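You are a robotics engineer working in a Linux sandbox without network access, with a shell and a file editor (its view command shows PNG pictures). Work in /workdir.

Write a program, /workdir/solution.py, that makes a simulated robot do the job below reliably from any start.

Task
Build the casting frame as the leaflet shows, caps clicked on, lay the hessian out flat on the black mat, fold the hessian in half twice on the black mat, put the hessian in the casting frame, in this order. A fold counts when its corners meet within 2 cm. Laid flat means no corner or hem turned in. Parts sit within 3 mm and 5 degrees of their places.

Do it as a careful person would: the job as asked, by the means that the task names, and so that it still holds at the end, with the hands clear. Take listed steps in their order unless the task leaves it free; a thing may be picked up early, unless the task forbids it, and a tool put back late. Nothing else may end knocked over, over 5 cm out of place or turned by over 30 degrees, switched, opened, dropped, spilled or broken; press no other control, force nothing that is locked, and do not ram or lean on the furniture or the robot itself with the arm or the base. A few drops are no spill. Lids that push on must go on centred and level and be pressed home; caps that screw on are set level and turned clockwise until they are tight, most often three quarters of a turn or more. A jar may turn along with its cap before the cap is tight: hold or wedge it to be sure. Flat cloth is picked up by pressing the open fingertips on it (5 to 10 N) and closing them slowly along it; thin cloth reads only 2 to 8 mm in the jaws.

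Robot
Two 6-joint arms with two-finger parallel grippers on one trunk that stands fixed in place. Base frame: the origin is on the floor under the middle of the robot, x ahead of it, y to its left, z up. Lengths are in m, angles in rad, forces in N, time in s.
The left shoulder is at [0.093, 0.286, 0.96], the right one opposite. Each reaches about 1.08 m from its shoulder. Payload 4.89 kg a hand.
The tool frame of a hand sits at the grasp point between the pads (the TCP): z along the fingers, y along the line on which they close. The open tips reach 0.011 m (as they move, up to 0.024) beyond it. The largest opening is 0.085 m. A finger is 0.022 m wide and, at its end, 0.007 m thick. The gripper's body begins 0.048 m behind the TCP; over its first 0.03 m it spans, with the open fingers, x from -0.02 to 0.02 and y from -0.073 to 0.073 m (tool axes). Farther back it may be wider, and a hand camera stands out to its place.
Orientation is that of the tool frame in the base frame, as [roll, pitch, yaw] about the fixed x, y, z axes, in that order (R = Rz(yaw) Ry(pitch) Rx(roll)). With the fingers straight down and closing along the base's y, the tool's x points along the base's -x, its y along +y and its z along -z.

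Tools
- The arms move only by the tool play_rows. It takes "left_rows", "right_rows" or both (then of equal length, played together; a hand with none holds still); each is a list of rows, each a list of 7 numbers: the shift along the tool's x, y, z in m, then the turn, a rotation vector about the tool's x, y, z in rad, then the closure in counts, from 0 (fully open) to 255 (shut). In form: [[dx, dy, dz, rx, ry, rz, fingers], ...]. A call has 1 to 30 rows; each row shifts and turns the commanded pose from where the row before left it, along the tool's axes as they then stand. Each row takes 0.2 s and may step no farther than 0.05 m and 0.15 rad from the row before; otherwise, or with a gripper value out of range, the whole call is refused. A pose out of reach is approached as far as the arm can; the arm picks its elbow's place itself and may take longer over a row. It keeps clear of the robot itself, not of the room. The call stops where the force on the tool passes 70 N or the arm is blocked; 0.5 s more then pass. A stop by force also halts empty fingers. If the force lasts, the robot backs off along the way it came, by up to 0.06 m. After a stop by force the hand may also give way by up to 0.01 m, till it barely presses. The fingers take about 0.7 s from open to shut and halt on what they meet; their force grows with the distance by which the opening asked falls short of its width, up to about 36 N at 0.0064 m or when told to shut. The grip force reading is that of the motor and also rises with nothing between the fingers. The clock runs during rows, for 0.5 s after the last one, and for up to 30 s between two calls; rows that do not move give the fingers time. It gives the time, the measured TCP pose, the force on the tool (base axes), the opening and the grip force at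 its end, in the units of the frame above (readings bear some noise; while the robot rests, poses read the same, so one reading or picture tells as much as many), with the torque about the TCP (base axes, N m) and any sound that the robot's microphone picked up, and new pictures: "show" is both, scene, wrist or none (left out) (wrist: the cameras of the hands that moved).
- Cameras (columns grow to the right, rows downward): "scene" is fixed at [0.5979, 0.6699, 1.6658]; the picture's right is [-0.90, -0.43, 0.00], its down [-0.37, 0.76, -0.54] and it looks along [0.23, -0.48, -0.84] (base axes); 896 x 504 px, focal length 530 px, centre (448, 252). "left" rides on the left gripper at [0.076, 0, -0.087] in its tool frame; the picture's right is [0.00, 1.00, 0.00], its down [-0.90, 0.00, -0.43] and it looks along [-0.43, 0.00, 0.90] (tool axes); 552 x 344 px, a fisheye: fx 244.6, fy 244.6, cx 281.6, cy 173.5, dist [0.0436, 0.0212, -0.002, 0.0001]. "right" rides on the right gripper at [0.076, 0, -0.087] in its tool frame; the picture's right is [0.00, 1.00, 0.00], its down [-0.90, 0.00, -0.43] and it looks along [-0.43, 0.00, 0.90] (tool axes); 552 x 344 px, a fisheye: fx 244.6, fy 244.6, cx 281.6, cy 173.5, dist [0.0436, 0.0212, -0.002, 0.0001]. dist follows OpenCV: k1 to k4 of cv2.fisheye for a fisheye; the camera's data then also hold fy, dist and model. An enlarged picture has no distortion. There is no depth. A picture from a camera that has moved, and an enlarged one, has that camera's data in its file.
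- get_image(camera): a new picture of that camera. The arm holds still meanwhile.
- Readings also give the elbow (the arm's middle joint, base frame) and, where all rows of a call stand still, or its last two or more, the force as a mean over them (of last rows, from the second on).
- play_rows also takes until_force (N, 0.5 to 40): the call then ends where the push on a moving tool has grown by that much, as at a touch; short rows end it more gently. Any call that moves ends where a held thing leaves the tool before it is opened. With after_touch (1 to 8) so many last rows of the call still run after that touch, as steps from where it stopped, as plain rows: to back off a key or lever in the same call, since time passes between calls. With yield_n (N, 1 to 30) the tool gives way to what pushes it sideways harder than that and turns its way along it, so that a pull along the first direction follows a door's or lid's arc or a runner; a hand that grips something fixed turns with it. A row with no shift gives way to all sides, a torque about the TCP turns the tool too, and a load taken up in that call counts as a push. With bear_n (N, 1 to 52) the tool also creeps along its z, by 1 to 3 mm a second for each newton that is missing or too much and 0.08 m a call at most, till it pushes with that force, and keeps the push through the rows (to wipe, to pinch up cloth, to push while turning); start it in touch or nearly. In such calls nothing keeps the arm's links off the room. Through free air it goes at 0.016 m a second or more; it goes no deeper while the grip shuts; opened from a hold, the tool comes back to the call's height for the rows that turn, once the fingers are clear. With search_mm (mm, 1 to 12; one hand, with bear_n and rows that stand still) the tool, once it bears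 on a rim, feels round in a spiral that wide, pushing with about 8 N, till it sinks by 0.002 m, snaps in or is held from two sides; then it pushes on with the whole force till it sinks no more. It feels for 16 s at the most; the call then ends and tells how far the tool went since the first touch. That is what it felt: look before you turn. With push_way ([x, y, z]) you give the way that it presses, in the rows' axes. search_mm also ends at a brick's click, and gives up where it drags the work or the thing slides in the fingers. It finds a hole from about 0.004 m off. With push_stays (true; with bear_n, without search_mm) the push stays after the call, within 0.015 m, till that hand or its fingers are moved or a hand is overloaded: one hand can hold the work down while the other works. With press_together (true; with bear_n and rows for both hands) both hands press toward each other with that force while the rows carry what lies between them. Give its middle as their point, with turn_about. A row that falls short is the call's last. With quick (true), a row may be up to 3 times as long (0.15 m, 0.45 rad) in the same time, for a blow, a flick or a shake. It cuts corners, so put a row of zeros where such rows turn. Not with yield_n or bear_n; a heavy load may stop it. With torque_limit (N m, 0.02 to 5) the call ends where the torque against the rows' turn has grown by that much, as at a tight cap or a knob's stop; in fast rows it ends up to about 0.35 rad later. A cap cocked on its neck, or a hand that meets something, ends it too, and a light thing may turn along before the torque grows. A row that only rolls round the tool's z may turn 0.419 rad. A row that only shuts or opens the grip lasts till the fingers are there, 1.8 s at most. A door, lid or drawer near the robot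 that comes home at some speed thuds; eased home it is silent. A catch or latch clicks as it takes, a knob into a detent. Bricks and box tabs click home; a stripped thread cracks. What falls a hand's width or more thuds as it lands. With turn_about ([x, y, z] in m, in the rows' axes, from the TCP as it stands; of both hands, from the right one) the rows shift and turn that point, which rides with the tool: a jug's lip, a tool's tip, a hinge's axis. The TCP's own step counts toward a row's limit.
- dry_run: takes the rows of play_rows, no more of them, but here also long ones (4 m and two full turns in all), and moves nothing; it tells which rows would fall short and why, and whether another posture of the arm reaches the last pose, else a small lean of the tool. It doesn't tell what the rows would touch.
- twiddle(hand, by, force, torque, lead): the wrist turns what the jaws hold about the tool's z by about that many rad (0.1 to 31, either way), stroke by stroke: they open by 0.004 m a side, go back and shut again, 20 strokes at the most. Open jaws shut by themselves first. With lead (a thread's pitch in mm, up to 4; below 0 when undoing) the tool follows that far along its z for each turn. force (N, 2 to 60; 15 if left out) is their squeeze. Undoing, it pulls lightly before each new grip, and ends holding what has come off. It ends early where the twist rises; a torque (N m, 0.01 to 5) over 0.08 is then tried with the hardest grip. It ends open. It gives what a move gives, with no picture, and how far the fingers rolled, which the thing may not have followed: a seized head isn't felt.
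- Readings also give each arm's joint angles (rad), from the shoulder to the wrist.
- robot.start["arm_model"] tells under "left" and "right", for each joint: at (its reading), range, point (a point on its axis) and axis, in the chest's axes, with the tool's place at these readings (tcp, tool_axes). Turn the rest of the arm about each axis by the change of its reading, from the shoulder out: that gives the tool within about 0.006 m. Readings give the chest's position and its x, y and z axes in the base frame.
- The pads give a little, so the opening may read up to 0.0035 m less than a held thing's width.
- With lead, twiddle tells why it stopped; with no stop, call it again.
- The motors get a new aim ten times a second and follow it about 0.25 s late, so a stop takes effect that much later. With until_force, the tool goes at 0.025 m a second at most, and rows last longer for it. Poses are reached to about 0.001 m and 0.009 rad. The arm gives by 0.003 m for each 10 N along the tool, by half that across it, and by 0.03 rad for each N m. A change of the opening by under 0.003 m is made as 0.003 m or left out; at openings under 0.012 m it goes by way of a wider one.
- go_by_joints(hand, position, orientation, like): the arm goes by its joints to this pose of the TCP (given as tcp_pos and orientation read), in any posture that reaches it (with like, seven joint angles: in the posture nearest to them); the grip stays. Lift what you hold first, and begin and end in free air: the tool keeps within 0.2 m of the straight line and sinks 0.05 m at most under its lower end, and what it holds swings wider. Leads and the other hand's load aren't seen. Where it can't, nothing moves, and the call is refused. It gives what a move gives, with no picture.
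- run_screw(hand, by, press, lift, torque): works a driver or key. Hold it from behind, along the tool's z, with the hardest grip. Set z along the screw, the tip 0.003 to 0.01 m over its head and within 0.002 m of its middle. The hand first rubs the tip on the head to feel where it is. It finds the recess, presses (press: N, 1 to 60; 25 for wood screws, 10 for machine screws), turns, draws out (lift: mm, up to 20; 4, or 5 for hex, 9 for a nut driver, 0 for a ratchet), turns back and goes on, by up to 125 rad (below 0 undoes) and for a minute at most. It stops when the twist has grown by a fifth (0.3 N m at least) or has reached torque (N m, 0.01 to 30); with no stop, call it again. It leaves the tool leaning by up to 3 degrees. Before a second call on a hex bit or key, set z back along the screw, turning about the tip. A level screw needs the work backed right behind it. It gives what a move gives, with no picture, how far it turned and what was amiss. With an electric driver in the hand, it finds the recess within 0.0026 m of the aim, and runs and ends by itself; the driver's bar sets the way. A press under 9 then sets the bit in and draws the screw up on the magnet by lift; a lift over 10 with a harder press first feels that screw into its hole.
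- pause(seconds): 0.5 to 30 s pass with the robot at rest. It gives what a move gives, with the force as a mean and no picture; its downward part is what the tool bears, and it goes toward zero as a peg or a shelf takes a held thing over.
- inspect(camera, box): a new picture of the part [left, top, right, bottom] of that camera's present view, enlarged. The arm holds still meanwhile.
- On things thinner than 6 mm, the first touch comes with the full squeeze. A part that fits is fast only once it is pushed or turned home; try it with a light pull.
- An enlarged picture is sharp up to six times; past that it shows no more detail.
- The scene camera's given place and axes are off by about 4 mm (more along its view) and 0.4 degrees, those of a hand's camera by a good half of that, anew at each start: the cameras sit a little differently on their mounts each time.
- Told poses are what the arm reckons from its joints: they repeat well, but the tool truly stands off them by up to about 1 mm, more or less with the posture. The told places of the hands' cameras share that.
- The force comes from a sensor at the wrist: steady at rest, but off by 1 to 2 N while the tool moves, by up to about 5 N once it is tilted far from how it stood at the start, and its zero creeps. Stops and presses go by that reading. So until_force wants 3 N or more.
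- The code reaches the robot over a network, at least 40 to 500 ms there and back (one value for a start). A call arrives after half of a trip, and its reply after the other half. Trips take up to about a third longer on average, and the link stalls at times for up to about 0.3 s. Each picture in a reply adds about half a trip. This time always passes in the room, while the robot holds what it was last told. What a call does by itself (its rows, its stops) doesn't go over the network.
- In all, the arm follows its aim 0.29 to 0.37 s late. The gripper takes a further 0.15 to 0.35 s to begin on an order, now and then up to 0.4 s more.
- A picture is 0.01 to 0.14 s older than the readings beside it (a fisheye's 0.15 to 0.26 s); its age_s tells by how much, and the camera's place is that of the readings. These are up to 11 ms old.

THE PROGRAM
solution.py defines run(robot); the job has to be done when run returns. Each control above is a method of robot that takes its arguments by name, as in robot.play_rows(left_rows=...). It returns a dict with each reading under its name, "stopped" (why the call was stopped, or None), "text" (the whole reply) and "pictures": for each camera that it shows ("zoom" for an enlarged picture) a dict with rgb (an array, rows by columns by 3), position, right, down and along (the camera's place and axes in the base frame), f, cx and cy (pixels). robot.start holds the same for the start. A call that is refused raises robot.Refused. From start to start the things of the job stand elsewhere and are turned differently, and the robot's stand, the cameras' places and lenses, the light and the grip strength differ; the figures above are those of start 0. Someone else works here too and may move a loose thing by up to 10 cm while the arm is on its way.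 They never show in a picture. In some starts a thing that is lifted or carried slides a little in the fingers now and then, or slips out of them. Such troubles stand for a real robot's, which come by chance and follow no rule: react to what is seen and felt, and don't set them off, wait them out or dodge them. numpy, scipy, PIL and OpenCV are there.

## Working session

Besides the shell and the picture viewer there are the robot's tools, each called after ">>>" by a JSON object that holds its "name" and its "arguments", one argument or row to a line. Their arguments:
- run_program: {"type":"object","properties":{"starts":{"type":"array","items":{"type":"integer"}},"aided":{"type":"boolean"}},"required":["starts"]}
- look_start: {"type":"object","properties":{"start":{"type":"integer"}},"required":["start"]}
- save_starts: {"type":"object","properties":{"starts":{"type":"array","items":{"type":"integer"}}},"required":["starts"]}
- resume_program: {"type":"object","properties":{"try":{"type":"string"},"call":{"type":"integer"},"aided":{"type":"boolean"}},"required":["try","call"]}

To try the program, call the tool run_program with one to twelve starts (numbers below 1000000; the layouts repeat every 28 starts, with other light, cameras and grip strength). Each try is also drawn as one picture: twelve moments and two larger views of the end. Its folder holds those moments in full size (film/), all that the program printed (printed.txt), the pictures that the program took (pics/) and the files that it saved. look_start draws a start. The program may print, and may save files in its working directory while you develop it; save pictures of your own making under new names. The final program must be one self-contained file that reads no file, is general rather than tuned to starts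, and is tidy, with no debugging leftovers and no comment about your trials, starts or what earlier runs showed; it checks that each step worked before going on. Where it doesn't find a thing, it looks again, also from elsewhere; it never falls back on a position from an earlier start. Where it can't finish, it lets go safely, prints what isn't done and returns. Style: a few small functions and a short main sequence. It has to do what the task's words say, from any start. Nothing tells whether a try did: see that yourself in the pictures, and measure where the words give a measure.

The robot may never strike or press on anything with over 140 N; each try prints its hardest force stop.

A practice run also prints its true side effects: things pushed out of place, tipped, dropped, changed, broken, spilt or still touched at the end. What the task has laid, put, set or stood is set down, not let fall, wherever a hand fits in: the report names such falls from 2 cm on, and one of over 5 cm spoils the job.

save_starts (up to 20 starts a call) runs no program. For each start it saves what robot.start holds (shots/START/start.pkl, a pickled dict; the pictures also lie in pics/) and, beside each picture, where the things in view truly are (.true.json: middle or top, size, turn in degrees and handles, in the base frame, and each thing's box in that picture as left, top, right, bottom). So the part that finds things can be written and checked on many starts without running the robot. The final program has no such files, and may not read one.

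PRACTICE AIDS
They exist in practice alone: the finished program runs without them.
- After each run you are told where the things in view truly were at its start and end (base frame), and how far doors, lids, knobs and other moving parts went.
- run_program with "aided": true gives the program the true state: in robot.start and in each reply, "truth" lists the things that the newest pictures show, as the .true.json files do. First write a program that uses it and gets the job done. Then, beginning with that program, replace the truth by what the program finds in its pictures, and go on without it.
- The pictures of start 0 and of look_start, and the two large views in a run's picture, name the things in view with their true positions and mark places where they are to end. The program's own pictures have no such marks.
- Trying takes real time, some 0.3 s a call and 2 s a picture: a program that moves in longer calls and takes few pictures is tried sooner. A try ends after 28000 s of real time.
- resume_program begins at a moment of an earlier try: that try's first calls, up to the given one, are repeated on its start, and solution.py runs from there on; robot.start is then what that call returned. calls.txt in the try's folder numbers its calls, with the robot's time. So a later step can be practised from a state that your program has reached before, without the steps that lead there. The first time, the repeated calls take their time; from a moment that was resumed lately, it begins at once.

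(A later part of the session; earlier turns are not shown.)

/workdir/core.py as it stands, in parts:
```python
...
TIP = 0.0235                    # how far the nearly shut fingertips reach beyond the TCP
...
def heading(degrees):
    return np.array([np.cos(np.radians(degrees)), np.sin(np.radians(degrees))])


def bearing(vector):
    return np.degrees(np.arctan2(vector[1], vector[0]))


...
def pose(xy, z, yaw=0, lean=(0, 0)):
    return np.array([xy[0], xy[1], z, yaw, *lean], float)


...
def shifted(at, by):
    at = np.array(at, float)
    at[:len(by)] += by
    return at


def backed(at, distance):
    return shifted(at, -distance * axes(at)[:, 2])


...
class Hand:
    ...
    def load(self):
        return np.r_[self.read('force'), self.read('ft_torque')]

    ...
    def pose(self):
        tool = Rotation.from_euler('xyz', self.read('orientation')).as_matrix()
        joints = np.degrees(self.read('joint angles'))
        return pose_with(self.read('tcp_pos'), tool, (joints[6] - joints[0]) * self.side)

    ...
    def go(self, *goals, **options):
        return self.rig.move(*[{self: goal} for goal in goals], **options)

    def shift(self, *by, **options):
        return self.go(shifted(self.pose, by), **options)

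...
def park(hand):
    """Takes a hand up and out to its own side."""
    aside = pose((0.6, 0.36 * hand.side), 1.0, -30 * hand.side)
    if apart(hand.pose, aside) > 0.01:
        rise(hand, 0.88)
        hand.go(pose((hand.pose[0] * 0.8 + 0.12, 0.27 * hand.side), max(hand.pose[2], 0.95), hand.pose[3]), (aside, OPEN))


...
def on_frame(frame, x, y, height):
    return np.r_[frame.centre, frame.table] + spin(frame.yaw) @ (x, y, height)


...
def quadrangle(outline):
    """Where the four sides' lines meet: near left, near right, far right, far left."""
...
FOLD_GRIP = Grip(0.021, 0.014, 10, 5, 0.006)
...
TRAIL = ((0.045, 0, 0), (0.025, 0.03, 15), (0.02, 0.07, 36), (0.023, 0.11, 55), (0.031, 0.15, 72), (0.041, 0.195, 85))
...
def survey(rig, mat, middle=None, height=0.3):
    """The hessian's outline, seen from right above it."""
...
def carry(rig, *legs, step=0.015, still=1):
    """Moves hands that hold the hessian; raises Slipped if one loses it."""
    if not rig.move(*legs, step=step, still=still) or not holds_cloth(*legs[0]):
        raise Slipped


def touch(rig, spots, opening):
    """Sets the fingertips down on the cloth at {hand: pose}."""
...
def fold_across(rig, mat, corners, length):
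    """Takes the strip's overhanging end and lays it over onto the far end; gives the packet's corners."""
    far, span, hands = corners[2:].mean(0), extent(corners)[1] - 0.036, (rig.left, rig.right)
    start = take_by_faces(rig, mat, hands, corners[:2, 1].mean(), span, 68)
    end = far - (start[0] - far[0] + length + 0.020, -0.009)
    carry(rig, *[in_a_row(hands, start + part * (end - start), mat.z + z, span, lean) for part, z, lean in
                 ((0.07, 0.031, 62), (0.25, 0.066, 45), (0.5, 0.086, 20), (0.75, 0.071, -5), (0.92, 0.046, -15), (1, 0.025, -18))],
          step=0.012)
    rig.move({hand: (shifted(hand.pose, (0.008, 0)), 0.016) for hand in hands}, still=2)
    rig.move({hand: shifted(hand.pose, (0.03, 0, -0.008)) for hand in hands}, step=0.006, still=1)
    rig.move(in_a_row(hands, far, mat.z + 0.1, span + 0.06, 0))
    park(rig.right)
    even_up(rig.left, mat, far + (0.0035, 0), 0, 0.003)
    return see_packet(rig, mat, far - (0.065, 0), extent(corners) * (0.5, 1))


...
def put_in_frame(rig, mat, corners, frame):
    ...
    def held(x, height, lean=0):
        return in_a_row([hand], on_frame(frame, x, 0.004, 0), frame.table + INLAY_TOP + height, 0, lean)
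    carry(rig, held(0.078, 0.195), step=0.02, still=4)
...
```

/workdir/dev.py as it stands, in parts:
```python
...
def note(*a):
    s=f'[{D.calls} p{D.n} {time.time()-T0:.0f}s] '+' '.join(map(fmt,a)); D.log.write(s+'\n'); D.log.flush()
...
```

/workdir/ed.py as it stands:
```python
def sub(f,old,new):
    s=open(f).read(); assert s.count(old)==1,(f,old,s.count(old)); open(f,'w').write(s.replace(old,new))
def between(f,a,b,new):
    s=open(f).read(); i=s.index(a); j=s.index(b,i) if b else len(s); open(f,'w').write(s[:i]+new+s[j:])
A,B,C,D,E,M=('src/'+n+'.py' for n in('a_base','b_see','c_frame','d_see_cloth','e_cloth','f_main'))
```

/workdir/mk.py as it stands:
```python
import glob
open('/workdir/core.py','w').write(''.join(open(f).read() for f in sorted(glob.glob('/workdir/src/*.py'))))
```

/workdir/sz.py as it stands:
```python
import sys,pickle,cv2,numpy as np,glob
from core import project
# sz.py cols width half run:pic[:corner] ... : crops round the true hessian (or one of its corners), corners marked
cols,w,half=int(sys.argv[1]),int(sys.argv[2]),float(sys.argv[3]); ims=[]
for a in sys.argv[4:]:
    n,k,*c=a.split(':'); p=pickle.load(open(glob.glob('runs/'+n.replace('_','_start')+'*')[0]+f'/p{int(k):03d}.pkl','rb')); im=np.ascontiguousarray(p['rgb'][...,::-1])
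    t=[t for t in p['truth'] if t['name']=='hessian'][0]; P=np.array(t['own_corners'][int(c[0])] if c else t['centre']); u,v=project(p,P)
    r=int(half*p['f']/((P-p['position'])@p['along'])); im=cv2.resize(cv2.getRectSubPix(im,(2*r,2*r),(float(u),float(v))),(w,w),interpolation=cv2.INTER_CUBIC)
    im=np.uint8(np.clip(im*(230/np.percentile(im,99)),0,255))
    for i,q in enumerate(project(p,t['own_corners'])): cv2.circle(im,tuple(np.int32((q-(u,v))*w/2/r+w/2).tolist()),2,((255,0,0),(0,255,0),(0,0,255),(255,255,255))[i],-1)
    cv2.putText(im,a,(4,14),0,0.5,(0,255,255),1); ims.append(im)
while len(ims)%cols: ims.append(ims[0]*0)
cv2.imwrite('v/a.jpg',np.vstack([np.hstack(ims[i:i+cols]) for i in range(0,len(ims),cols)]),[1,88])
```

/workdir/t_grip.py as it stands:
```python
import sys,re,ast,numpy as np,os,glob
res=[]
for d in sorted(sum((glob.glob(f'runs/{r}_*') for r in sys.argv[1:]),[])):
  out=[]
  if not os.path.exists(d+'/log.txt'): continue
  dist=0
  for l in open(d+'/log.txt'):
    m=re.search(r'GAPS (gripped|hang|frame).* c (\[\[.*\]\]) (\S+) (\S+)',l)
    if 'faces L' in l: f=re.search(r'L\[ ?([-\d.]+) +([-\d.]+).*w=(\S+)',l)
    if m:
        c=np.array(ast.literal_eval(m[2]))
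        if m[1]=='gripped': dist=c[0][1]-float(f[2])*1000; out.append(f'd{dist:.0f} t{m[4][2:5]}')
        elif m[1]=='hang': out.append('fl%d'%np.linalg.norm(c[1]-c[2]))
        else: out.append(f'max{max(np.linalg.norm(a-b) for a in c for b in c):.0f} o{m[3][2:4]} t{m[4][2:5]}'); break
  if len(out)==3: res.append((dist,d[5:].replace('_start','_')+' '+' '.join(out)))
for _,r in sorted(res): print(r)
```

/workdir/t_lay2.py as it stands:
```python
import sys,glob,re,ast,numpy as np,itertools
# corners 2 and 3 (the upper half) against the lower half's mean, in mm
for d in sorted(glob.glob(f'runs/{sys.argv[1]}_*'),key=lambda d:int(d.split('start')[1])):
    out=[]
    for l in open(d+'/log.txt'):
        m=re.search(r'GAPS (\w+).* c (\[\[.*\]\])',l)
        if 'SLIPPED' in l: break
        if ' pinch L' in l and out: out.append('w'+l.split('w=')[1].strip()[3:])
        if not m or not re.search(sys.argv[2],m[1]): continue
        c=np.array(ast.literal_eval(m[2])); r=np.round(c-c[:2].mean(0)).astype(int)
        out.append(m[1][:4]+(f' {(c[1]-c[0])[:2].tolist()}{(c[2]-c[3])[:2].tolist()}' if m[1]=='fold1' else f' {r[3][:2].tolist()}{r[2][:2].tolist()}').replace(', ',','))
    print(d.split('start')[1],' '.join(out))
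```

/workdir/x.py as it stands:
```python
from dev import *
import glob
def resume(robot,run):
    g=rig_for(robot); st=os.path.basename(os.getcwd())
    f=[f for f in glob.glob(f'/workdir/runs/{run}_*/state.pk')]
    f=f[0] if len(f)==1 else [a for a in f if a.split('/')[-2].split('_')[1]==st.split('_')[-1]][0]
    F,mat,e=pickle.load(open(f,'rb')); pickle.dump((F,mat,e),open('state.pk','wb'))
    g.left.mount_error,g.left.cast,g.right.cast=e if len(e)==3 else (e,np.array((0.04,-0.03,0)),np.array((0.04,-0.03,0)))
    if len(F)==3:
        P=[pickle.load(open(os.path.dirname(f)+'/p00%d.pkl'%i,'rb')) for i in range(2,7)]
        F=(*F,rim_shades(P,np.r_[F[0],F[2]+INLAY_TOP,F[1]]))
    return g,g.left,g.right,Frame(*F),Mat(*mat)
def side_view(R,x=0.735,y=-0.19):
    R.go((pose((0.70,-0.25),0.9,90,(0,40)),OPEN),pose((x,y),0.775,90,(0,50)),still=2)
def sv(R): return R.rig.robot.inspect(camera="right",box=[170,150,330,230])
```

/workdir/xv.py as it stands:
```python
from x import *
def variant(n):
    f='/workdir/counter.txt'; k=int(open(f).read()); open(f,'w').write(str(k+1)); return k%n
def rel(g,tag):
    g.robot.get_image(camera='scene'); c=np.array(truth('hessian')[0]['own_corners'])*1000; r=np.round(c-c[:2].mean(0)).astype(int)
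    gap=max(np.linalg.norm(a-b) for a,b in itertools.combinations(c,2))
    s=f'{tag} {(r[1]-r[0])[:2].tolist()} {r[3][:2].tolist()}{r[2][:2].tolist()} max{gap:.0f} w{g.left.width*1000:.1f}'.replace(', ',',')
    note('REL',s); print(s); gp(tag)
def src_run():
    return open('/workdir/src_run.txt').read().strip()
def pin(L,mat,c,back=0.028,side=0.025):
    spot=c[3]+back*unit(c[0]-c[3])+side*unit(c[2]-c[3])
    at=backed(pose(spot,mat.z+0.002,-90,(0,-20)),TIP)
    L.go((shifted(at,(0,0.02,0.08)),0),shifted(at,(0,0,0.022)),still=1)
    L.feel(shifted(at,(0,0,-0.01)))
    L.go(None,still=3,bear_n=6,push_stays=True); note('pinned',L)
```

>>> {"name": "run_program", "arguments": {
  "starts": [116,117,118,119,106,111,112,114],
  "aided": true
}}

```text
start 116: the program ran to its end; ended at 295 s after 140 calls; force stops 0; side effects: none; picture: runs/115_start116/film.png
truly, at the start (base frame, m): long fence middle [0.937, 0.266, 0.759], turned -89.0 degrees; short fence middle [0.994, 0.053, 0.758], turned -89.0 degrees; long fence middle [1.011, 0.34, 0.758], turned -80.0 degrees; short fence middle [1.046, 0.035, 0.758], turned -92.0 degrees; pin cap middle [0.717, 0.454, 0.749], turned 26.0 degrees; pin cap middle [0.734, 0.499, 0.749], turned -10.0 degrees; pin cap middle [0.688, 0.491, 0.749], turned -3.0 degrees; pin cap middle [0.872, 0.452, 0.749], turned 25.0 degrees; hessian middle [0.782, -0.016, 0.759], its own corners [[0.764, 0.093, 0.743], [0.796, -0.004, 0.743], [0.867, -0.114, 0.743], [0.679, -0.031, 0.743]], 35% lying open; black mat top [0.785, -0.015, 0.742], turned -90.0 degrees; casting frame top [0.77, 0.305, 0.761], turned -90.0 degrees; red peg middle [0.79, -0.26, 0.748], turned -95.0 degrees
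truly, at the end (base frame, m): long fence middle [0.937, 0.266, 0.759], turned -89.0 degrees; short fence middle [0.994, 0.053, 0.758], turned -89.0 degrees; long fence middle [1.011, 0.34, 0.758], turned -80.0 degrees; short fence middle [1.046, 0.035, 0.758], turned -92.0 degrees; pin cap middle [0.717, 0.454, 0.749], turned 26.0 degrees; pin cap middle [0.734, 0.499, 0.749], turned -10.0 degrees; pin cap middle [0.688, 0.491, 0.749], turned -3.0 degrees; pin cap middle [0.872, 0.452, 0.749], turned 25.0 degrees; hessian middle [0.806, -0.026, 0.752], its own corners [[0.86, 0.029, 0.744], [0.853, 0.023, 0.743], [0.866, 0.034, 0.754], [0.867, 0.034, 0.746]], 22% lying open; black mat top [0.785, -0.015, 0.742], turned -90.0 degrees; casting frame top [0.77, 0.305, 0.761], turned -90.0 degrees; red peg middle [0.79, -0.26, 0.748], turned -95.0 degrees; yellow peg middle [0.85, -0.26, 0.748], turned -86.0 degrees; grey t-shirt middle [0.894, -0.53, 0.742], its own corners (two of the hem, then the upper outer ends) [[0.634, -0.712, 0.742], [0.634, -0.348, 0.743], [1.021, -0.255, 0.743], [1.021, -0.805, 0.743]], the middle of its top edge [1.118, -0.53, 0.742], 100% lying open
Not done: lay out and fold the hessian and put it in the frame (the hessian kept slipping).

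start 117: the program ran to its end; ended at 341 s after 141 calls; force stops 0; side effects: none; picture: runs/115_start117/film.png
truly, at the start (base frame, m): long fence middle [0.934, 0.347, 0.758], turned -86.0 degrees; short fence middle [0.987, 0.051, 0.758], turned -88.0 degrees; long fence middle [0.993, 0.315, 0.758], turned -97.0 degrees; short fence middle [1.03, 0.02, 0.758], turned -90.0 degrees; pin cap middle [0.646, 0.475, 0.749], turned -5.0 degrees; pin cap middle [0.774, 0.486, 0.749], turned -21.0 degrees; pin cap middle [0.706, 0.49, 0.749], turned 7.0 degrees; pin cap middle [0.828, 0.503, 0.749], turned -2.0 degrees; hessian middle [0.782, -0.016, 0.759], its own corners [[0.764, 0.093, 0.743], [0.796, -0.004, 0.743], [0.867, -0.114, 0.743], [0.679, -0.031, 0.743]], 35% lying open; black mat top [0.785, -0.015, 0.742], turned -90.0 degrees; casting frame top [0.77, 0.305, 0.761], turned -90.0 degrees
truly, at the end (base frame, m): long fence middle [0.934, 0.347, 0.758], turned -86.0 degrees; short fence middle [0.987, 0.051, 0.758], turned -88.0 degrees; long fence middle [0.993, 0.315, 0.758], turned -97.0 degrees; short fence middle [1.03, 0.02, 0.758], turned -90.0 degrees; pin cap middle [0.646, 0.475, 0.749], turned -5.0 degrees; pin cap middle [0.774, 0.486, 0.749], turned -21.0 degrees; pin cap middle [0.706, 0.49, 0.749], turned 7.0 degrees; pin cap middle [0.828, 0.503, 0.749], turned -2.0 degrees; hessian middle [0.772, 0.296, 0.765], its own corners [[0.708, 0.359, 0.764], [0.709, 0.356, 0.762], [0.719, 0.36, 0.776], [0.715, 0.362, 0.774]], 26% lying open; black mat top [0.785, -0.015, 0.742], turned -90.0 degrees; casting frame top [0.77, 0.305, 0.761], turned -90.0 degrees; red peg middle [0.79, -0.26, 0.748], turned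 -95.0 degrees; yellow peg middle [0.85, -0.26, 0.748], turned -86.0 degrees; grey t-shirt middle [0.894, -0.53, 0.742], its own corners (two of the hem, then the upper outer ends) [[0.634, -0.712, 0.742], [0.634, -0.348, 0.743], [1.021, -0.255, 0.743], [1.021, -0.805, 0.743]], the middle of its top edge [1.118, -0.53, 0.742], 100% lying open

start 118: the program ran to its end; ended at 330 s after 140 calls; force stops 0; side effects: none; picture: runs/115_start118/film.png
truly, at the start (base frame, m): long fence middle [0.948, 0.293, 0.759], turned -88.0 degrees; short fence middle [0.981, 0.041, 0.758], turned -92.0 degrees; long fence middle [1.025, 0.312, 0.758], turned -103.0 degrees; short fence middle [1.03, 0.056, 0.758], turned -93.0 degrees; pin cap middle [0.62, 0.449, 0.749], turned 13.0 degrees; pin cap middle [0.749, 0.456, 0.749], turned -32.0 degrees; pin cap middle [0.746, 0.497, 0.749], turned 23.0 degrees; pin cap middle [0.942, 0.473, 0.749], turned 10.0 degrees; hessian middle [0.782, -0.016, 0.759], its own corners [[0.764, 0.093, 0.743], [0.796, -0.004, 0.743], [0.867, -0.114, 0.743], [0.679, -0.031, 0.743]], 35% lying open; black mat top [0.785, -0.015, 0.742], turned -90.0 degrees; casting frame top [0.77, 0.305, 0.761], turned -90.0 degrees
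truly, at the end (base frame, m): long fence middle [0.948, 0.293, 0.759], turned -88.0 degrees; short fence middle [0.981, 0.041, 0.758], turned -92.0 degrees; long fence middle [1.025, 0.312, 0.758], turned -103.0 degrees; short fence middle [1.03, 0.056, 0.758], turned -93.0 degrees; pin cap middle [0.62, 0.449, 0.749], turned 13.0 degrees; pin cap middle [0.749, 0.456, 0.749], turned -32.0 degrees; pin cap middle [0.746, 0.497, 0.749], turned 23.0 degrees; pin cap middle [0.942, 0.473, 0.749], turned 10.0 degrees; hessian middle [0.774, 0.294, 0.765], its own corners [[0.716, 0.359, 0.767], [0.713, 0.357, 0.766], [0.723, 0.361, 0.775], [0.721, 0.364, 0.773]], 27% lying open; black mat top [0.785, -0.015, 0.742], turned -90.0 degrees; casting frame top [0.77, 0.305, 0.761], turned -90.0 degrees; red peg middle [0.79, -0.26, 0.748], turned -95.0 degrees; yellow peg middle [0.85, -0.26, 0.748], turned -86.0 degrees; grey t-shirt middle [0.894, -0.53, 0.742], its own corners (two of the hem, then the upper outer ends) [[0.634, -0.712, 0.742], [0.634, -0.348, 0.743], [1.021, -0.255, 0.743], [1.021, -0.805, 0.743]], the middle of its top edge [1.118, -0.53, 0.742], 100% lying open

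start 119: the program ran to its end; ended at 338 s after 145 calls; force stops 0; side effects: none; picture: runs/115_start119/film.png
truly, at the start (base frame, m): long fence middle [0.943, 0.278, 0.759], turned -85.0 degrees; short fence middle [0.982, 0.015, 0.758], turned -92.0 degrees; long fence middle [0.998, 0.296, 0.758], turned -86.0 degrees; short fence middle [1.03, 0.02, 0.758], turned -90.0 degrees; pin cap middle [0.642, 0.486, 0.749], turned -10.0 degrees; pin cap middle [0.697, 0.462, 0.749], turned -15.0 degrees; pin cap middle [0.921, 0.476, 0.749], turned 12.0 degrees; pin cap middle [0.74, 0.494, 0.749], turned -4.0 degrees; hessian middle [0.782, -0.016, 0.759], its own corners [[0.764, 0.093, 0.743], [0.796, -0.004, 0.743], [0.867, -0.114, 0.743], [0.679, -0.031, 0.743]], 35% lying open; black mat top [0.785, -0.015, 0.742], turned -90.0 degrees; casting frame top [0.77, 0.305, 0.761], turned -90.0 degrees; red peg middle [0.79, -0.26, 0.748], turned -95.0 degrees
truly, at the end (base frame, m): long fence middle [0.943, 0.278, 0.759], turned -85.0 degrees; short fence middle [0.982, 0.015, 0.758], turned -92.0 degrees; long fence middle [0.998, 0.296, 0.758], turned -86.0 degrees; short fence middle [1.03, 0.02, 0.758], turned -90.0 degrees; pin cap middle [0.642, 0.486, 0.749], turned -10.0 degrees; pin cap middle [0.697, 0.462, 0.749], turned -15.0 degrees; pin cap middle [0.921, 0.476, 0.749], turned 12.0 degrees; pin cap middle [0.74, 0.494, 0.749], turned -4.0 degrees; hessian middle [0.77, 0.295, 0.765], its own corners [[0.709, 0.359, 0.764], [0.711, 0.358, 0.762], [0.715, 0.359, 0.777], [0.715, 0.363, 0.775]], 27% lying open; black mat top [0.785, -0.015, 0.742], turned -90.0 degrees; casting frame top [0.77, 0.305, 0.761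], turned -90.0 degrees; red peg middle [0.79, -0.26, 0.748], turned -95.0 degrees; yellow peg middle [0.85, -0.26, 0.748], turned -86.0 degrees; grey t-shirt middle [0.894, -0.53, 0.742], its own corners (two of the hem, then the upper outer ends) [[0.634, -0.712, 0.742], [0.634, -0.348, 0.743], [1.021, -0.255, 0.743], [1.021, -0.805, 0.743]], the middle of its top edge [1.118, -0.53, 0.742], 100% lying open

start 106: the program ran to its end; ended at 319 s after 140 calls; force stops 0; side effects: none; picture: runs/115_start106/film.png
truly, at the start (base frame, m): long fence middle [0.945, 0.285, 0.759], turned -90.0 degrees; short fence middle [0.98, 0.02, 0.758], turned -90.0 degrees; long fence middle [0.994, 0.323, 0.758], turned -95.0 degrees; short fence middle [1.017, 0.07, 0.758], turned -91.0 degrees; pin cap middle [0.737, 0.504, 0.749], turned -19.0 degrees; pin cap middle [0.796, 0.505, 0.749], turned -7.0 degrees; pin cap middle [0.924, 0.448, 0.749], turned 22.0 degrees; pin cap middle [0.876, 0.487, 0.749], turned 9.0 degrees; hessian middle [0.782, -0.016, 0.759], its own corners [[0.764, 0.093, 0.743], [0.796, -0.004, 0.743], [0.867, -0.114, 0.743], [0.679, -0.031, 0.743]], 35% lying open; black mat top [0.785, -0.015, 0.742], turned -90.0 degrees; casting frame top [0.77, 0.305, 0.761], turned -90.0 degrees; red peg middle [0.79, -0.26, 0.748], turned -95.0 degrees
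truly, at the end (base frame, m): long fence middle [0.945, 0.285, 0.759], turned -90.0 degrees; short fence middle [0.98, 0.02, 0.758], turned -90.0 degrees; long fence middle [0.994, 0.323, 0.758], turned -95.0 degrees; short fence middle [1.017, 0.07, 0.758], turned -91.0 degrees; pin cap middle [0.737, 0.504, 0.749], turned -19.0 degrees; pin cap middle [0.796, 0.505, 0.749], turned -7.0 degrees; pin cap middle [0.924, 0.448, 0.749], turned 22.0 degrees; pin cap middle [0.876, 0.487, 0.749], turned 9.0 degrees; hessian middle [0.766, 0.295, 0.766], its own corners [[0.703, 0.357, 0.764], [0.703, 0.356, 0.762], [0.707, 0.356, 0.776], [0.706, 0.359, 0.774]], 26% lying open; black mat top [0.785, -0.015, 0.742], turned -90.0 degrees; casting frame top [0.77, 0.305, 0.761], turned -90.0 degrees; red peg middle [0.79, -0.26, 0.748], turned -95.0 degrees; yellow peg middle [0.85, -0.26, 0.748], turned -86.0 degrees; grey t-shirt middle [0.894, -0.53, 0.742], its own corners (two of the hem, then the upper outer ends) [[0.634, -0.712, 0.742], [0.634, -0.348, 0.743], [1.021, -0.255, 0.743], [1.021, -0.805, 0.743]], the middle of its top edge [1.118, -0.53, 0.742], 100% lying open

start 111: the program ran to its end; ended at 318 s after 141 calls; force stops 0; side effects: none; picture: runs/115_start111/film.png
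truly, at the start (base frame, m): long fence middle [0.953, 0.309, 0.758], turned -93.0 degrees; short fence middle [0.982, 0.039, 0.758], turned -93.0 degrees; long fence middle [1.01, 0.301, 0.758], turned -93.0 degrees; short fence middle [1.024, 0.028, 0.758], turned -89.0 degrees; pin cap middle [0.632, 0.473, 0.749], turned -5.0 degrees; pin cap middle [0.899, 0.448, 0.749], turned -22.0 degrees; pin cap middle [0.717, 0.505, 0.749], turned 28.0 degrees; pin cap middle [0.851, 0.457, 0.749], turned -29.0 degrees; hessian middle [0.782, -0.016, 0.759], its own corners [[0.764, 0.093, 0.743], [0.796, -0.004, 0.743], [0.867, -0.114, 0.743], [0.679, -0.031, 0.743]], 35% lying open; black mat top [0.785, -0.015, 0.742], turned -90.0 degrees; casting frame top [0.77, 0.305, 0.761], turned -90.0 degrees; red peg middle [0.79, -0.26, 0.748], turned -95.0 degrees
truly, at the end (base frame, m): long fence middle [0.953, 0.309, 0.758], turned -93.0 degrees; short fence middle [0.982, 0.039, 0.758], turned -93.0 degrees; long fence middle [1.01, 0.301, 0.758], turned -93.0 degrees; short fence middle [1.024, 0.028, 0.758], turned -89.0 degrees; pin cap middle [0.632, 0.473, 0.749], turned -5.0 degrees; pin cap middle [0.899, 0.448, 0.749], turned -22.0 degrees; pin cap middle [0.717, 0.505, 0.749], turned 28.0 degrees; pin cap middle [0.851, 0.457, 0.749], turned -29.0 degrees; hessian middle [0.772, 0.296, 0.765], its own corners [[0.711, 0.36, 0.766], [0.712, 0.359, 0.764], [0.715, 0.358, 0.775], [0.715, 0.364, 0.772]], 26% lying open; black mat top [0.785, -0.015, 0.742], turned -90.0 degrees; casting frame top [0.77, 0.305, 0.761], turned -90.0 degrees; red peg middle [0.79, -0.26, 0.748], turned -95.0 degrees; yellow peg middle [0.85, -0.26, 0.748], turned -86.0 degrees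; grey t-shirt middle [0.894, -0.53, 0.742], its own corners (two of the hem, then the upper outer ends) [[0.634, -0.712, 0.742], [0.634, -0.348, 0.743], [1.021, -0.255, 0.743], [1.021, -0.805, 0.743]], the middle of its top edge [1.118, -0.53, 0.742], 100% lying open

start 112: the program ran to its end; ended at 374 s after 152 calls; force stops 0; side effects: none; picture: runs/115_start112/film.png
truly, at the start (base frame, m): long fence middle [0.94, 0.295, 0.758], turned -88.0 degrees; short fence middle [0.992, 0.01, 0.758], turned -90.0 degrees; long fence middle [1.006, 0.27, 0.758], turned -85.0 degrees; short fence middle [1.041, 0.014, 0.758], turned -89.0 degrees; pin cap middle [0.69, 0.499, 0.749], turned 3.0 degrees; pin cap middle [0.764, 0.481, 0.749], turned -34.0 degrees; pin cap middle [0.719, 0.451, 0.749], turned 1.0 degrees; pin cap middle [0.882, 0.496, 0.749], turned -22.0 degrees; hessian middle [0.782, -0.016, 0.759], its own corners [[0.764, 0.093, 0.743], [0.796, -0.004, 0.743], [0.867, -0.114, 0.743], [0.679, -0.031, 0.743]], 35% lying open; black mat top [0.785, -0.015, 0.742], turned -90.0 degrees; casting frame top [0.77, 0.305, 0.761], turned -90.0 degrees; red peg middle [0.79, -0.26, 0.748], turned -95.0 degrees; yellow peg middle [0.85, -0.26, 0.748], turned -86.0 degrees
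truly, at the end (base frame, m): long fence middle [0.94, 0.295, 0.758], turned -88.0 degrees; short fence middle [0.992, 0.01, 0.758], turned -90.0 degrees; long fence middle [1.006, 0.27, 0.758], turned -85.0 degrees; short fence middle [1.041, 0.014, 0.758], turned -89.0 degrees; pin cap middle [0.69, 0.499, 0.749], turned 3.0 degrees; pin cap middle [0.764, 0.481, 0.749], turned -34.0 degrees; pin cap middle [0.719, 0.451, 0.749], turned 1.0 degrees; pin cap middle [0.882, 0.496, 0.749], turned -22.0 degrees; hessian middle [0.784, -0.042, 0.744], its own corners [[0.914, -0.175, 0.743], [0.664, -0.178, 0.753], [0.657, 0.089, 0.743], [0.903, 0.088, 0.743]], 99% lying open; black mat top [0.785, -0.015, 0.742], turned -90.0 degrees; casting frame top [0.77, 0.305, 0.761], turned -90.0 degrees; red peg middle [0.79, -0.26, 0.748], turned -95.0 degrees; yellow peg middle [0.85, -0.26, 0.748], turned -86.0 degrees; grey t-shirt middle [0.894, -0.53, 0.742], its own corners (two of the hem, then the upper outer ends) [[0.634, -0.712, 0.742], [0.634, -0.348, 0.743], [1.021, -0.255, 0.743], [1.021, -0.805, 0.743]], the middle of its top edge [1.118, -0.53, 0.742], 100% lying open
Not done: lay out and fold the hessian and put it in the frame (the hessian would not lie flat).

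start 114: the program ran to its end; ended at 347 s after 146 calls; force stops 0; side effects: none; picture: runs/115_start114/film.png
truly, at the start (base frame, m): long fence middle [0.936, 0.335, 0.758], turned -96.0 degrees; short fence middle [0.979, 0.015, 0.758], turned -86.0 degrees; long fence middle [1.018, 0.332, 0.758], turned -93.0 degrees; short fence middle [1.033, 0.025, 0.758], turned -94.0 degrees; pin cap middle [0.642, 0.46, 0.749], turned -31.0 degrees; pin cap middle [0.733, 0.477, 0.749], turned 5.0 degrees; pin cap middle [0.804, 0.496, 0.749], turned 8.0 degrees; pin cap middle [0.852, 0.492, 0.749], turned -10.0 degrees; hessian middle [0.782, -0.016, 0.759], its own corners [[0.764, 0.093, 0.743], [0.796, -0.004, 0.743], [0.867, -0.114, 0.743], [0.679, -0.031, 0.743]], 35% lying open; black mat top [0.785, -0.015, 0.742], turned -90.0 degrees; casting frame top [0.77, 0.305, 0.761], turned -90.0 degrees; red peg middle [0.79, -0.26, 0.748], turned -95.0 degrees; yellow peg middle [0.85, -0.26, 0.748], turned -86.0 degrees
truly, at the end (base frame, m): long fence middle [0.936, 0.335, 0.758], turned -96.0 degrees; short fence middle [0.979, 0.015, 0.758], turned -86.0 degrees; long fence middle [1.018, 0.332, 0.758], turned -93.0 degrees; short fence middle [1.033, 0.025, 0.758], turned -94.0 degrees; pin cap middle [0.642, 0.46, 0.749], turned -31.0 degrees; pin cap middle [0.733, 0.477, 0.749], turned 5.0 degrees; pin cap middle [0.804, 0.496, 0.749], turned 8.0 degrees; pin cap middle [0.852, 0.492, 0.749], turned -10.0 degrees; hessian middle [0.765, 0.295, 0.766], its own corners [[0.7, 0.354, 0.763], [0.701, 0.356, 0.762], [0.707, 0.351, 0.779], [0.705, 0.359, 0.773]], 26% lying open; black mat top [0.785, -0.015, 0.742],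 turned -90.0 degrees; casting frame top [0.77, 0.305, 0.761], turned -90.0 degrees; red peg middle [0.79, -0.26, 0.748], turned -95.0 degrees; yellow peg middle [0.85, -0.26, 0.748], turned -86.0 degrees; grey t-shirt middle [0.894, -0.53, 0.742], its own corners (two of the hem, then the upper outer ends) [[0.634, -0.712, 0.742], [0.634, -0.348, 0.743], [1.021, -0.255, 0.743], [1.021, -0.805, 0.743]], the middle of its top edge [1.118, -0.53, 0.742], 100% lying open
```

```bash
cd /workdir; python3 t_lay2.py 115 'fold2|pinched|released|gripped|frame'; python3 t_grip.py 115; grep -h -A6 SLIPPED runs/115_*/log.txt | cut -c1-300
```

```text
106 fold [4,5][4,4] w044 pinc [9,5][8,4] rele [-6,2][-8,-2] grip [-4,2][-4,-2] fram [3,2][4,0]
111 fold [3,4][-2,4] w049 pinc [6,4][1,6] rele [-3,4][-5,-2] grip [-3,2][-4,-2] fram [4,4][4,-2]
112 
114 fold [5,6][-1,4] w04 pinc [6,6][0,6] rele [-8,1][-8,-6] grip [-4,2][-4,-6] fram [4,4][6,-4]
116 fold [5,6][2,4] w02 w023 w02
117 fold [7,1][5,-4] w053 pinc [12,2][11,-3] rele [-3,4][1,2] grip [-1,4][2,2] fram [6,4][10,2]
118 fold [7,2][4,2] w059 pinc [12,2][10,2] rele [0,5][0,2] grip [0,6][0,2] fram [6,6][8,3]
119 fold [2,3][0,5] w052 pinc [6,4][4,6] rele [-3,3][-6,1] grip [0,2][-4,0] fram [5,4][5,0]
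115_114 d46 t768 fl22 max19 o26 t790
115_106 d47 t769 fl35 max15 o26 t794
115_118 d48 t755 fl31 max14 o27 t782
115_111 d50 t757 fl19 max11 o26 t778
115_117 d52 t755 fl35 max18 o26 t779
115_119 d52 t759 fl36 max16 o27 t780
[35 p10 130s] SLIPPED lay
[47 p11 229s] survey [0.7927 0.0077] [([[0.827, 0.045, 0.743], [0.79, -0.137, 0.748], [0.716, -0.029, 0.743], [0.769, 0.14, 0.758]], 0.37, 0.788)]
[47 p11 229s] oblong [[ 0.7393  0.0479] [ 0.749  -0.0559] [ 0.9111 -0.2504] [ 0.803   0.1991]] [0.2086 0.2832] 0.8675 0.1560 0.0454
[49 p12 233s] pairs [(array([0.78, 0.15]), array([ 0.79, -0.14]), np.float64(0.164)), (array([0.78, 0.15]), array([ 0.72, -0.03]), np.float64(0.184)), (array([0.82, 0.14]), array([ 0.72, -0.03]), np.float64(0.192))]
[49 p12 233s] corners [(array([ 0.792, -0.139]), np.float64(0.0041)), (array([0.776, 0.152]), np.float64(0.0065)), (array([ 0.718, -0.031]), np.float64(0.0084)), (array([ 0.869, -0.085]), np.float64(0.0107)), (array([0.817, 0.143]), np.float64(0.0136)), (array([ 0.853, -0.001]), np.float64(0.0196)),
[49 p12 233s] GAPS lay  c [[827, 45, 743], [790, -137, 748], [716, -29, 743], [769, 140, 758]] 0.3700 0.7880
[55 p12 270s] pinch R[ 0.7998 -0.1004  0.7669][-10.5   0.5   2.2] F[0.3, -2.4, 2.2] T[0.11, -0.08, 0.02] w=0.0025
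--
[136 p21 662s] SLIPPED   File "/workdir/core.py", line 1392, in fold_into_frame    return put_in_frame(rig, mat, slide_to_edge(rig, mat, packet), frame)                                  ~~~~~~~~~~~~~^^^^^^^^^^^^^^^^^^  File "/workdir/core.py", line 1317, in slide_to_edge    take_fold(rig, mat, corne
```

```bash
cd /workdir && grep -E "pinch L|pressed|GAPS fold2|excess|oblong|\*" runs/115_start116/log.txt | tail -14 | cut -c1-200; grep -E "pinch L|pressed" runs/115_start{118,119,114}/log.txt | grep -B1 -E "pinch L\[ 0.7[23].*-0.0[34].*\]\[ ?-(8|9)" | cut -c1-200;  python3 sz.py 4 330 0.1 115_116:18 115_116:19 115_116:20 115_116:21
```

```text
[70 p15 315s] oblong [[ 0.6386  0.0818] [ 0.6261 -0.1755] [ 0.8992 -0.1973] [ 0.914   0.062 ]] [0.2751 0.2587] 1.0002 0.0034 0.0047
[77 p15 372s] pinch L[ 0.6605 -0.0486  0.7683][-4.7 -0.3 -0.3] F[0.4, -0.3, 1.4] T[-0.08, 0.02, -0.01] w=0.0027 R[ 0.8793 -0.0655  0.7674][-4.3  0.1 -0.2] F[1.1, 0.9, 2.6] T[-0.01, -0.14, 0.01] w=0.00
[87 p16 437s] oblong [[ 0.567   0.0312] [ 0.5686 -0.099 ] [ 0.8428 -0.1066] [ 0.8466  0.0234]] [0.277  0.1301] 0.9944 0.0077 0.0019
[99 p17 518s] excess -0.0004
[102 p18 522s] oblong [[ 0.7098  0.0347] [ 0.7215 -0.1041] [ 0.8526 -0.1061] [ 0.8513  0.0281]] [0.1364 0.1367] 1.0050 0.0051 0.0063
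[105 p18 536s] pressed L[ 0.7326 -0.018   0.7565][4.9 0.2 0.2] F[-1.3, 1.4, 10.6] T[0.22, 0.08, 0.06] w=0.087
[106 p18 538s]    * {'stopped': 'stopped in row 2 (left hand): the held thing left the tool; the commanded pose is now the measured one'}
[106 p18 538s] GAPS fold2 01:5 02:11 03:8 12:13 13:10 23:6 c [[842, 25, 744], [844, 20, 743], [845, 27, 755], [848, 28, 749]] 0.2600 0.7630
[109 p19 542s] oblong [[ 0.7105  0.0316] [ 0.7147 -0.1023] [ 0.8535 -0.1073] [ 0.8496  0.0303]] [0.139  0.1358] 0.9966 0.0048 0.0023
[115 p19 572s] pinch L[ 0.7367 -0.0338  0.7732][-88.3   9.9   0.3] F[-0.4, 0.0, 1.1] T[-0.03, 0.01, -0.01] w=0.002
[119 p20 587s] oblong [[ 0.712   0.0294] [ 0.7386 -0.097 ] [ 0.854  -0.1127] [ 0.856   0.0333]] [0.1303 0.1375] 0.9980 0.0103 0.0055
[125 p20 617s] pinch L[ 0.7469 -0.0287  0.7706][-78.1   9.6   2.1] F[-0.4, -0.1, 1.2] T[-0.02, 0.02, -0.02] w=0.0023
[129 p21 628s] oblong [[ 0.7242  0.0297] [ 0.7485 -0.0797] [ 0.8576 -0.1194] [ 0.8617  0.0408]] [0.127  0.1362] 1.0020 0.0196 0.0033
[135 p21 658s] pinch L[ 0.758  -0.0198  0.7718][-77.4   9.6   2.4] F[-0.2, 0.2, 1.3] T[-0.03, 0.04, 0.01] w=0.002
runs/115_start118/log.txt:[101 p16 557s] pressed L[ 0.7295 -0.0227  0.7578][ 1.1 -0.5  0.2] F[-2.2, 1.2, 11.0] T[0.04, 0.1, -0.02] w=0.0865
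runs/115_start118/log.txt:[111 p17 599s] pinch L[ 0.732  -0.0337  0.7697][-90.5   9.9  -0.1] F[-0.7, 0.1, 0.0] T[-0.02, -0.01, -0.02] w=0.0059
--
runs/115_start119/log.txt:[106 p17 590s] pressed L[ 0.7229 -0.0276  0.759 ][1.1 0.2 0.2] F[-2.1, 1.0, 11.4] T[0.26, 0.11, -0.03] w=0.0857
runs/115_start119/log.txt:[116 p18 638s] pinch L[ 0.7279 -0.0378  0.77  ][-88.3   9.7   0.1] F[-0.5, -0.2, 1.7] T[0.04, 0.04, -0.02] w=0.0052
--
runs/115_start114/log.txt:[107 p17 583s] pressed L[ 0.735  -0.0179  0.7559][-2.1  0.4  0.1] F[-3.3, 1.7, 11.2] T[0.1, -0.08, 0.08] w=0.0865
runs/115_start114/log.txt:[117 p18 624s] pinch L[ 0.7339 -0.0332  0.7714][-92.5   9.7  -0.4] F[-1.3, 0.3, 1.7] T[-0.08, -0.01, -0.01] w=0.004
```

View /workdir/v/a.jpg

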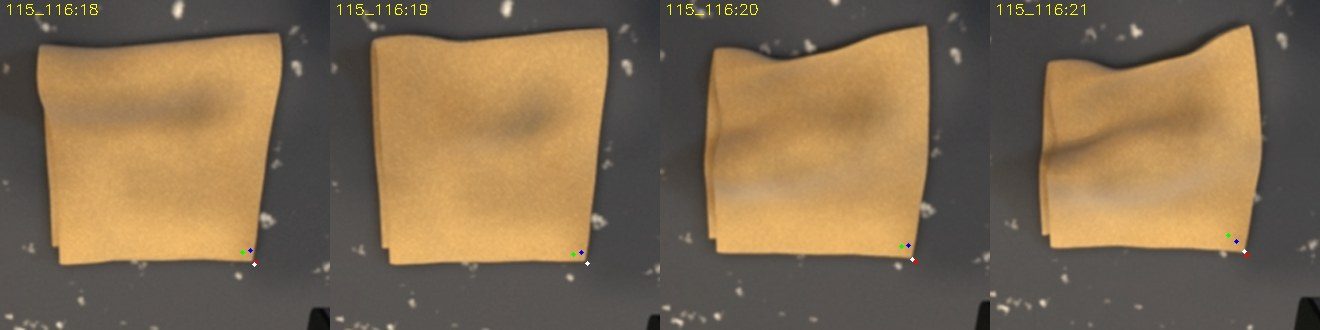

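```bash
cd /workdir && python3 - <<'EOF'
from ed import *
sub(E,"length + 0.020, -0.009","length + 0.020, -0.012")
sub(E,"on_frame(frame, x, 0.004, 0)","on_frame(frame, x, 0.014, 0)")
EOF
python3 mk.py; cat >> xv.py <<'EOF'
def drag(g,mat):
    hand=g.left; start=hand.pose
    carry(g, *[{hand: pose((mat.edge + x, start[1] - y), start[2], turn - 90)} for x, y, turn in TRAIL], step=0.012); rel(g,'dragged')
    hand.go((shifted(hand.pose, (0, -0.006)), 0.02), still=2)
    hand.go(shifted(hand.pose, (0, -0.004, 0.05)), step=0.015)
    survey(g, mat, hand.pose[:2] + (0, 0.05), 0.19); rel(g,'released')
EOF
cat > solution.py <<'EOF'
import sys; sys.path.insert(0,'/workdir')
from xv import *
def run(robot):
    g,L,R,F,mat=resume(robot,'115')
    c=quadrangle(survey(g,mat,np.array((0.775,-0.035)),0.19)); rel(g,'fold2')
    fold, inward = c[:2].mean(0), bearing(c[0] - c[1]) - 90
    L.go(pose(fold, mat.z + 0.14, inward - 90))
    side_view(R,0.735,-0.2)
    def s(t): sv(R); note(t,L)
    s('before')
    grip=FOLD_GRIP; way, opening = heading(inward), grip.inside + grip.outside
    at = pose(fold + way * (grip.inside - opening / 2), mat.z + 0.001, inward-90, grip.tilt * way)
    touch(g, {L: backed(at, TIP)}, opening); s('touch')
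    L.go(shifted(L.pose, grip.draw * way), step=0.002, still=1, bear_n=grip.force); s('drawn')
    for o in (0.023,0.014,0):
        L.go((shifted(L.pose,way*(L.opening-o)/2),o),jaw=0.003,still=2,bear_n=grip.force); s('closing')
    L.shift(0,0,0.004); rel(g,'pinched'); park(R); drag(g,mat)
EOF
```

```text
(no output)
```

>>> {"name": "resume_program", "arguments": {
  "try": "115_start116",
  "call": 106,
  "aided": true
}}

```text
start 116: the program ran to its end; ended at 270 s after 30 calls; force stops 1, the hardest at 70 N; side effects: none; picture: runs/116_start116/film.png
truly, at the start (base frame, m): long fence middle [0.937, 0.266, 0.759], turned -89.0 degrees; short fence middle [0.994, 0.053, 0.758], turned -89.0 degrees; long fence middle [1.011, 0.34, 0.758], turned -80.0 degrees; short fence middle [1.046, 0.035, 0.758], turned -92.0 degrees; pin cap middle [0.717, 0.454, 0.749], turned 26.0 degrees; pin cap middle [0.734, 0.499, 0.749], turned -10.0 degrees; pin cap middle [0.688, 0.491, 0.749], turned -3.0 degrees; pin cap middle [0.872, 0.452, 0.749], turned 25.0 degrees; hessian middle [0.782, -0.016, 0.759], its own corners [[0.764, 0.093, 0.743], [0.796, -0.004, 0.743], [0.867, -0.114, 0.743], [0.679, -0.031, 0.743]], 35% lying open; black mat top [0.785, -0.015, 0.742], turned -90.0 degrees; casting frame top [0.77, 0.305, 0.761], turned -90.0 degrees; red peg middle [0.79, -0.26, 0.748], turned -95.0 degrees
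truly, at the end (base frame, m): long fence middle [0.937, 0.266, 0.759], turned -89.0 degrees; short fence middle [0.994, 0.053, 0.758], turned -89.0 degrees; long fence middle [1.011, 0.34, 0.758], turned -80.0 degrees; short fence middle [1.046, 0.035, 0.758], turned -92.0 degrees; pin cap middle [0.717, 0.454, 0.749], turned 26.0 degrees; pin cap middle [0.734, 0.499, 0.749], turned -10.0 degrees; pin cap middle [0.688, 0.491, 0.749], turned -3.0 degrees; pin cap middle [0.872, 0.452, 0.749], turned 25.0 degrees; hessian middle [0.632, -0.172, 0.747], its own corners [[0.581, -0.105, 0.741], [0.585, -0.104, 0.74], [0.573, -0.116, 0.752], [0.581, -0.099, 0.75]], 26% lying open; black mat top [0.785, -0.015, 0.742], turned -90.0 degrees; casting frame top [0.77, 0.305, 0.761], turned -90.0 degrees; red peg middle [0.79, -0.26, 0.748], turned -95.0 degrees; yellow peg middle [0.85, -0.26, 0.748], turned -86.0 degrees; grey t-shirt middle [0.894, -0.53, 0.742], its own corners (two of the hem, then the upper outer ends) [[0.634, -0.712, 0.742], [0.634, -0.348, 0.743], [1.021, -0.255, 0.743], [1.021, -0.805, 0.743]], the middle of its top edge [1.118, -0.53, 0.742], 100% lying open; blue tin middle [1.03, -0.17, 0.757], turned -90.0 degrees
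fold2 [2,-4] [5,6][2,4] max14 w85.0
pinched [0,-4] [6,5][-12,11] max21 w2.0
dragged [4,0] [-1,6][-10,-12] max21 w2.0
released [4,0] [-2,6][-10,-12] max21 w84.6
```

```bash
cd /workdir; grep -E "touch|drawn|closing" runs/116_start116/log.txt | cut -c1-150; python3 - <<'EOF'
import pickle,cv2,numpy as np
ims=[cv2.resize(pickle.load(open(f'runs/116_start116/p{i:03d}.pkl','rb'))['rgb'][::-1,::-1,::-1],(600,300)) for i in range(3,9)]
cv2.imwrite('v/a.jpg',np.vstack([np.hstack(ims[i:i+2]) for i in (0,2,4)]))
EOF
```

```text
[10 p4 317s] touch L[ 0.7132 -0.0352  0.7764][-88.2  10.    0.2] F[0.2, -0.5, 3.7] T[0.07, 0.03, 0.0] w=0.0351
[12 p5 321s] drawn L[ 0.7187 -0.0349  0.7753][-88.2  10.    0.2] F[0.7, -0.2, 3.7] T[0.04, -0.08, -0.01] w=0.0351
[14 p6 327s] closing L[ 0.7244 -0.0343  0.7742][-88.2   9.6   0.5] F[-0.1, 0.3, 0.9] T[-0.04, 0.0, 0.0] w=0.0226
[16 p7 332s] closing L[ 0.7298 -0.035   0.771 ][-88.2   9.8   0.5] F[0.2, -0.4, 3.2] T[0.0, 0.05, 0.01] w=0.0125
[18 p8 337s] closing L[ 0.7307 -0.0342  0.7703][-88.    9.1   0.8] F[1.1, -0.3, 2.3] T[0.0, -0.07, 0.0] w=0.0023
```

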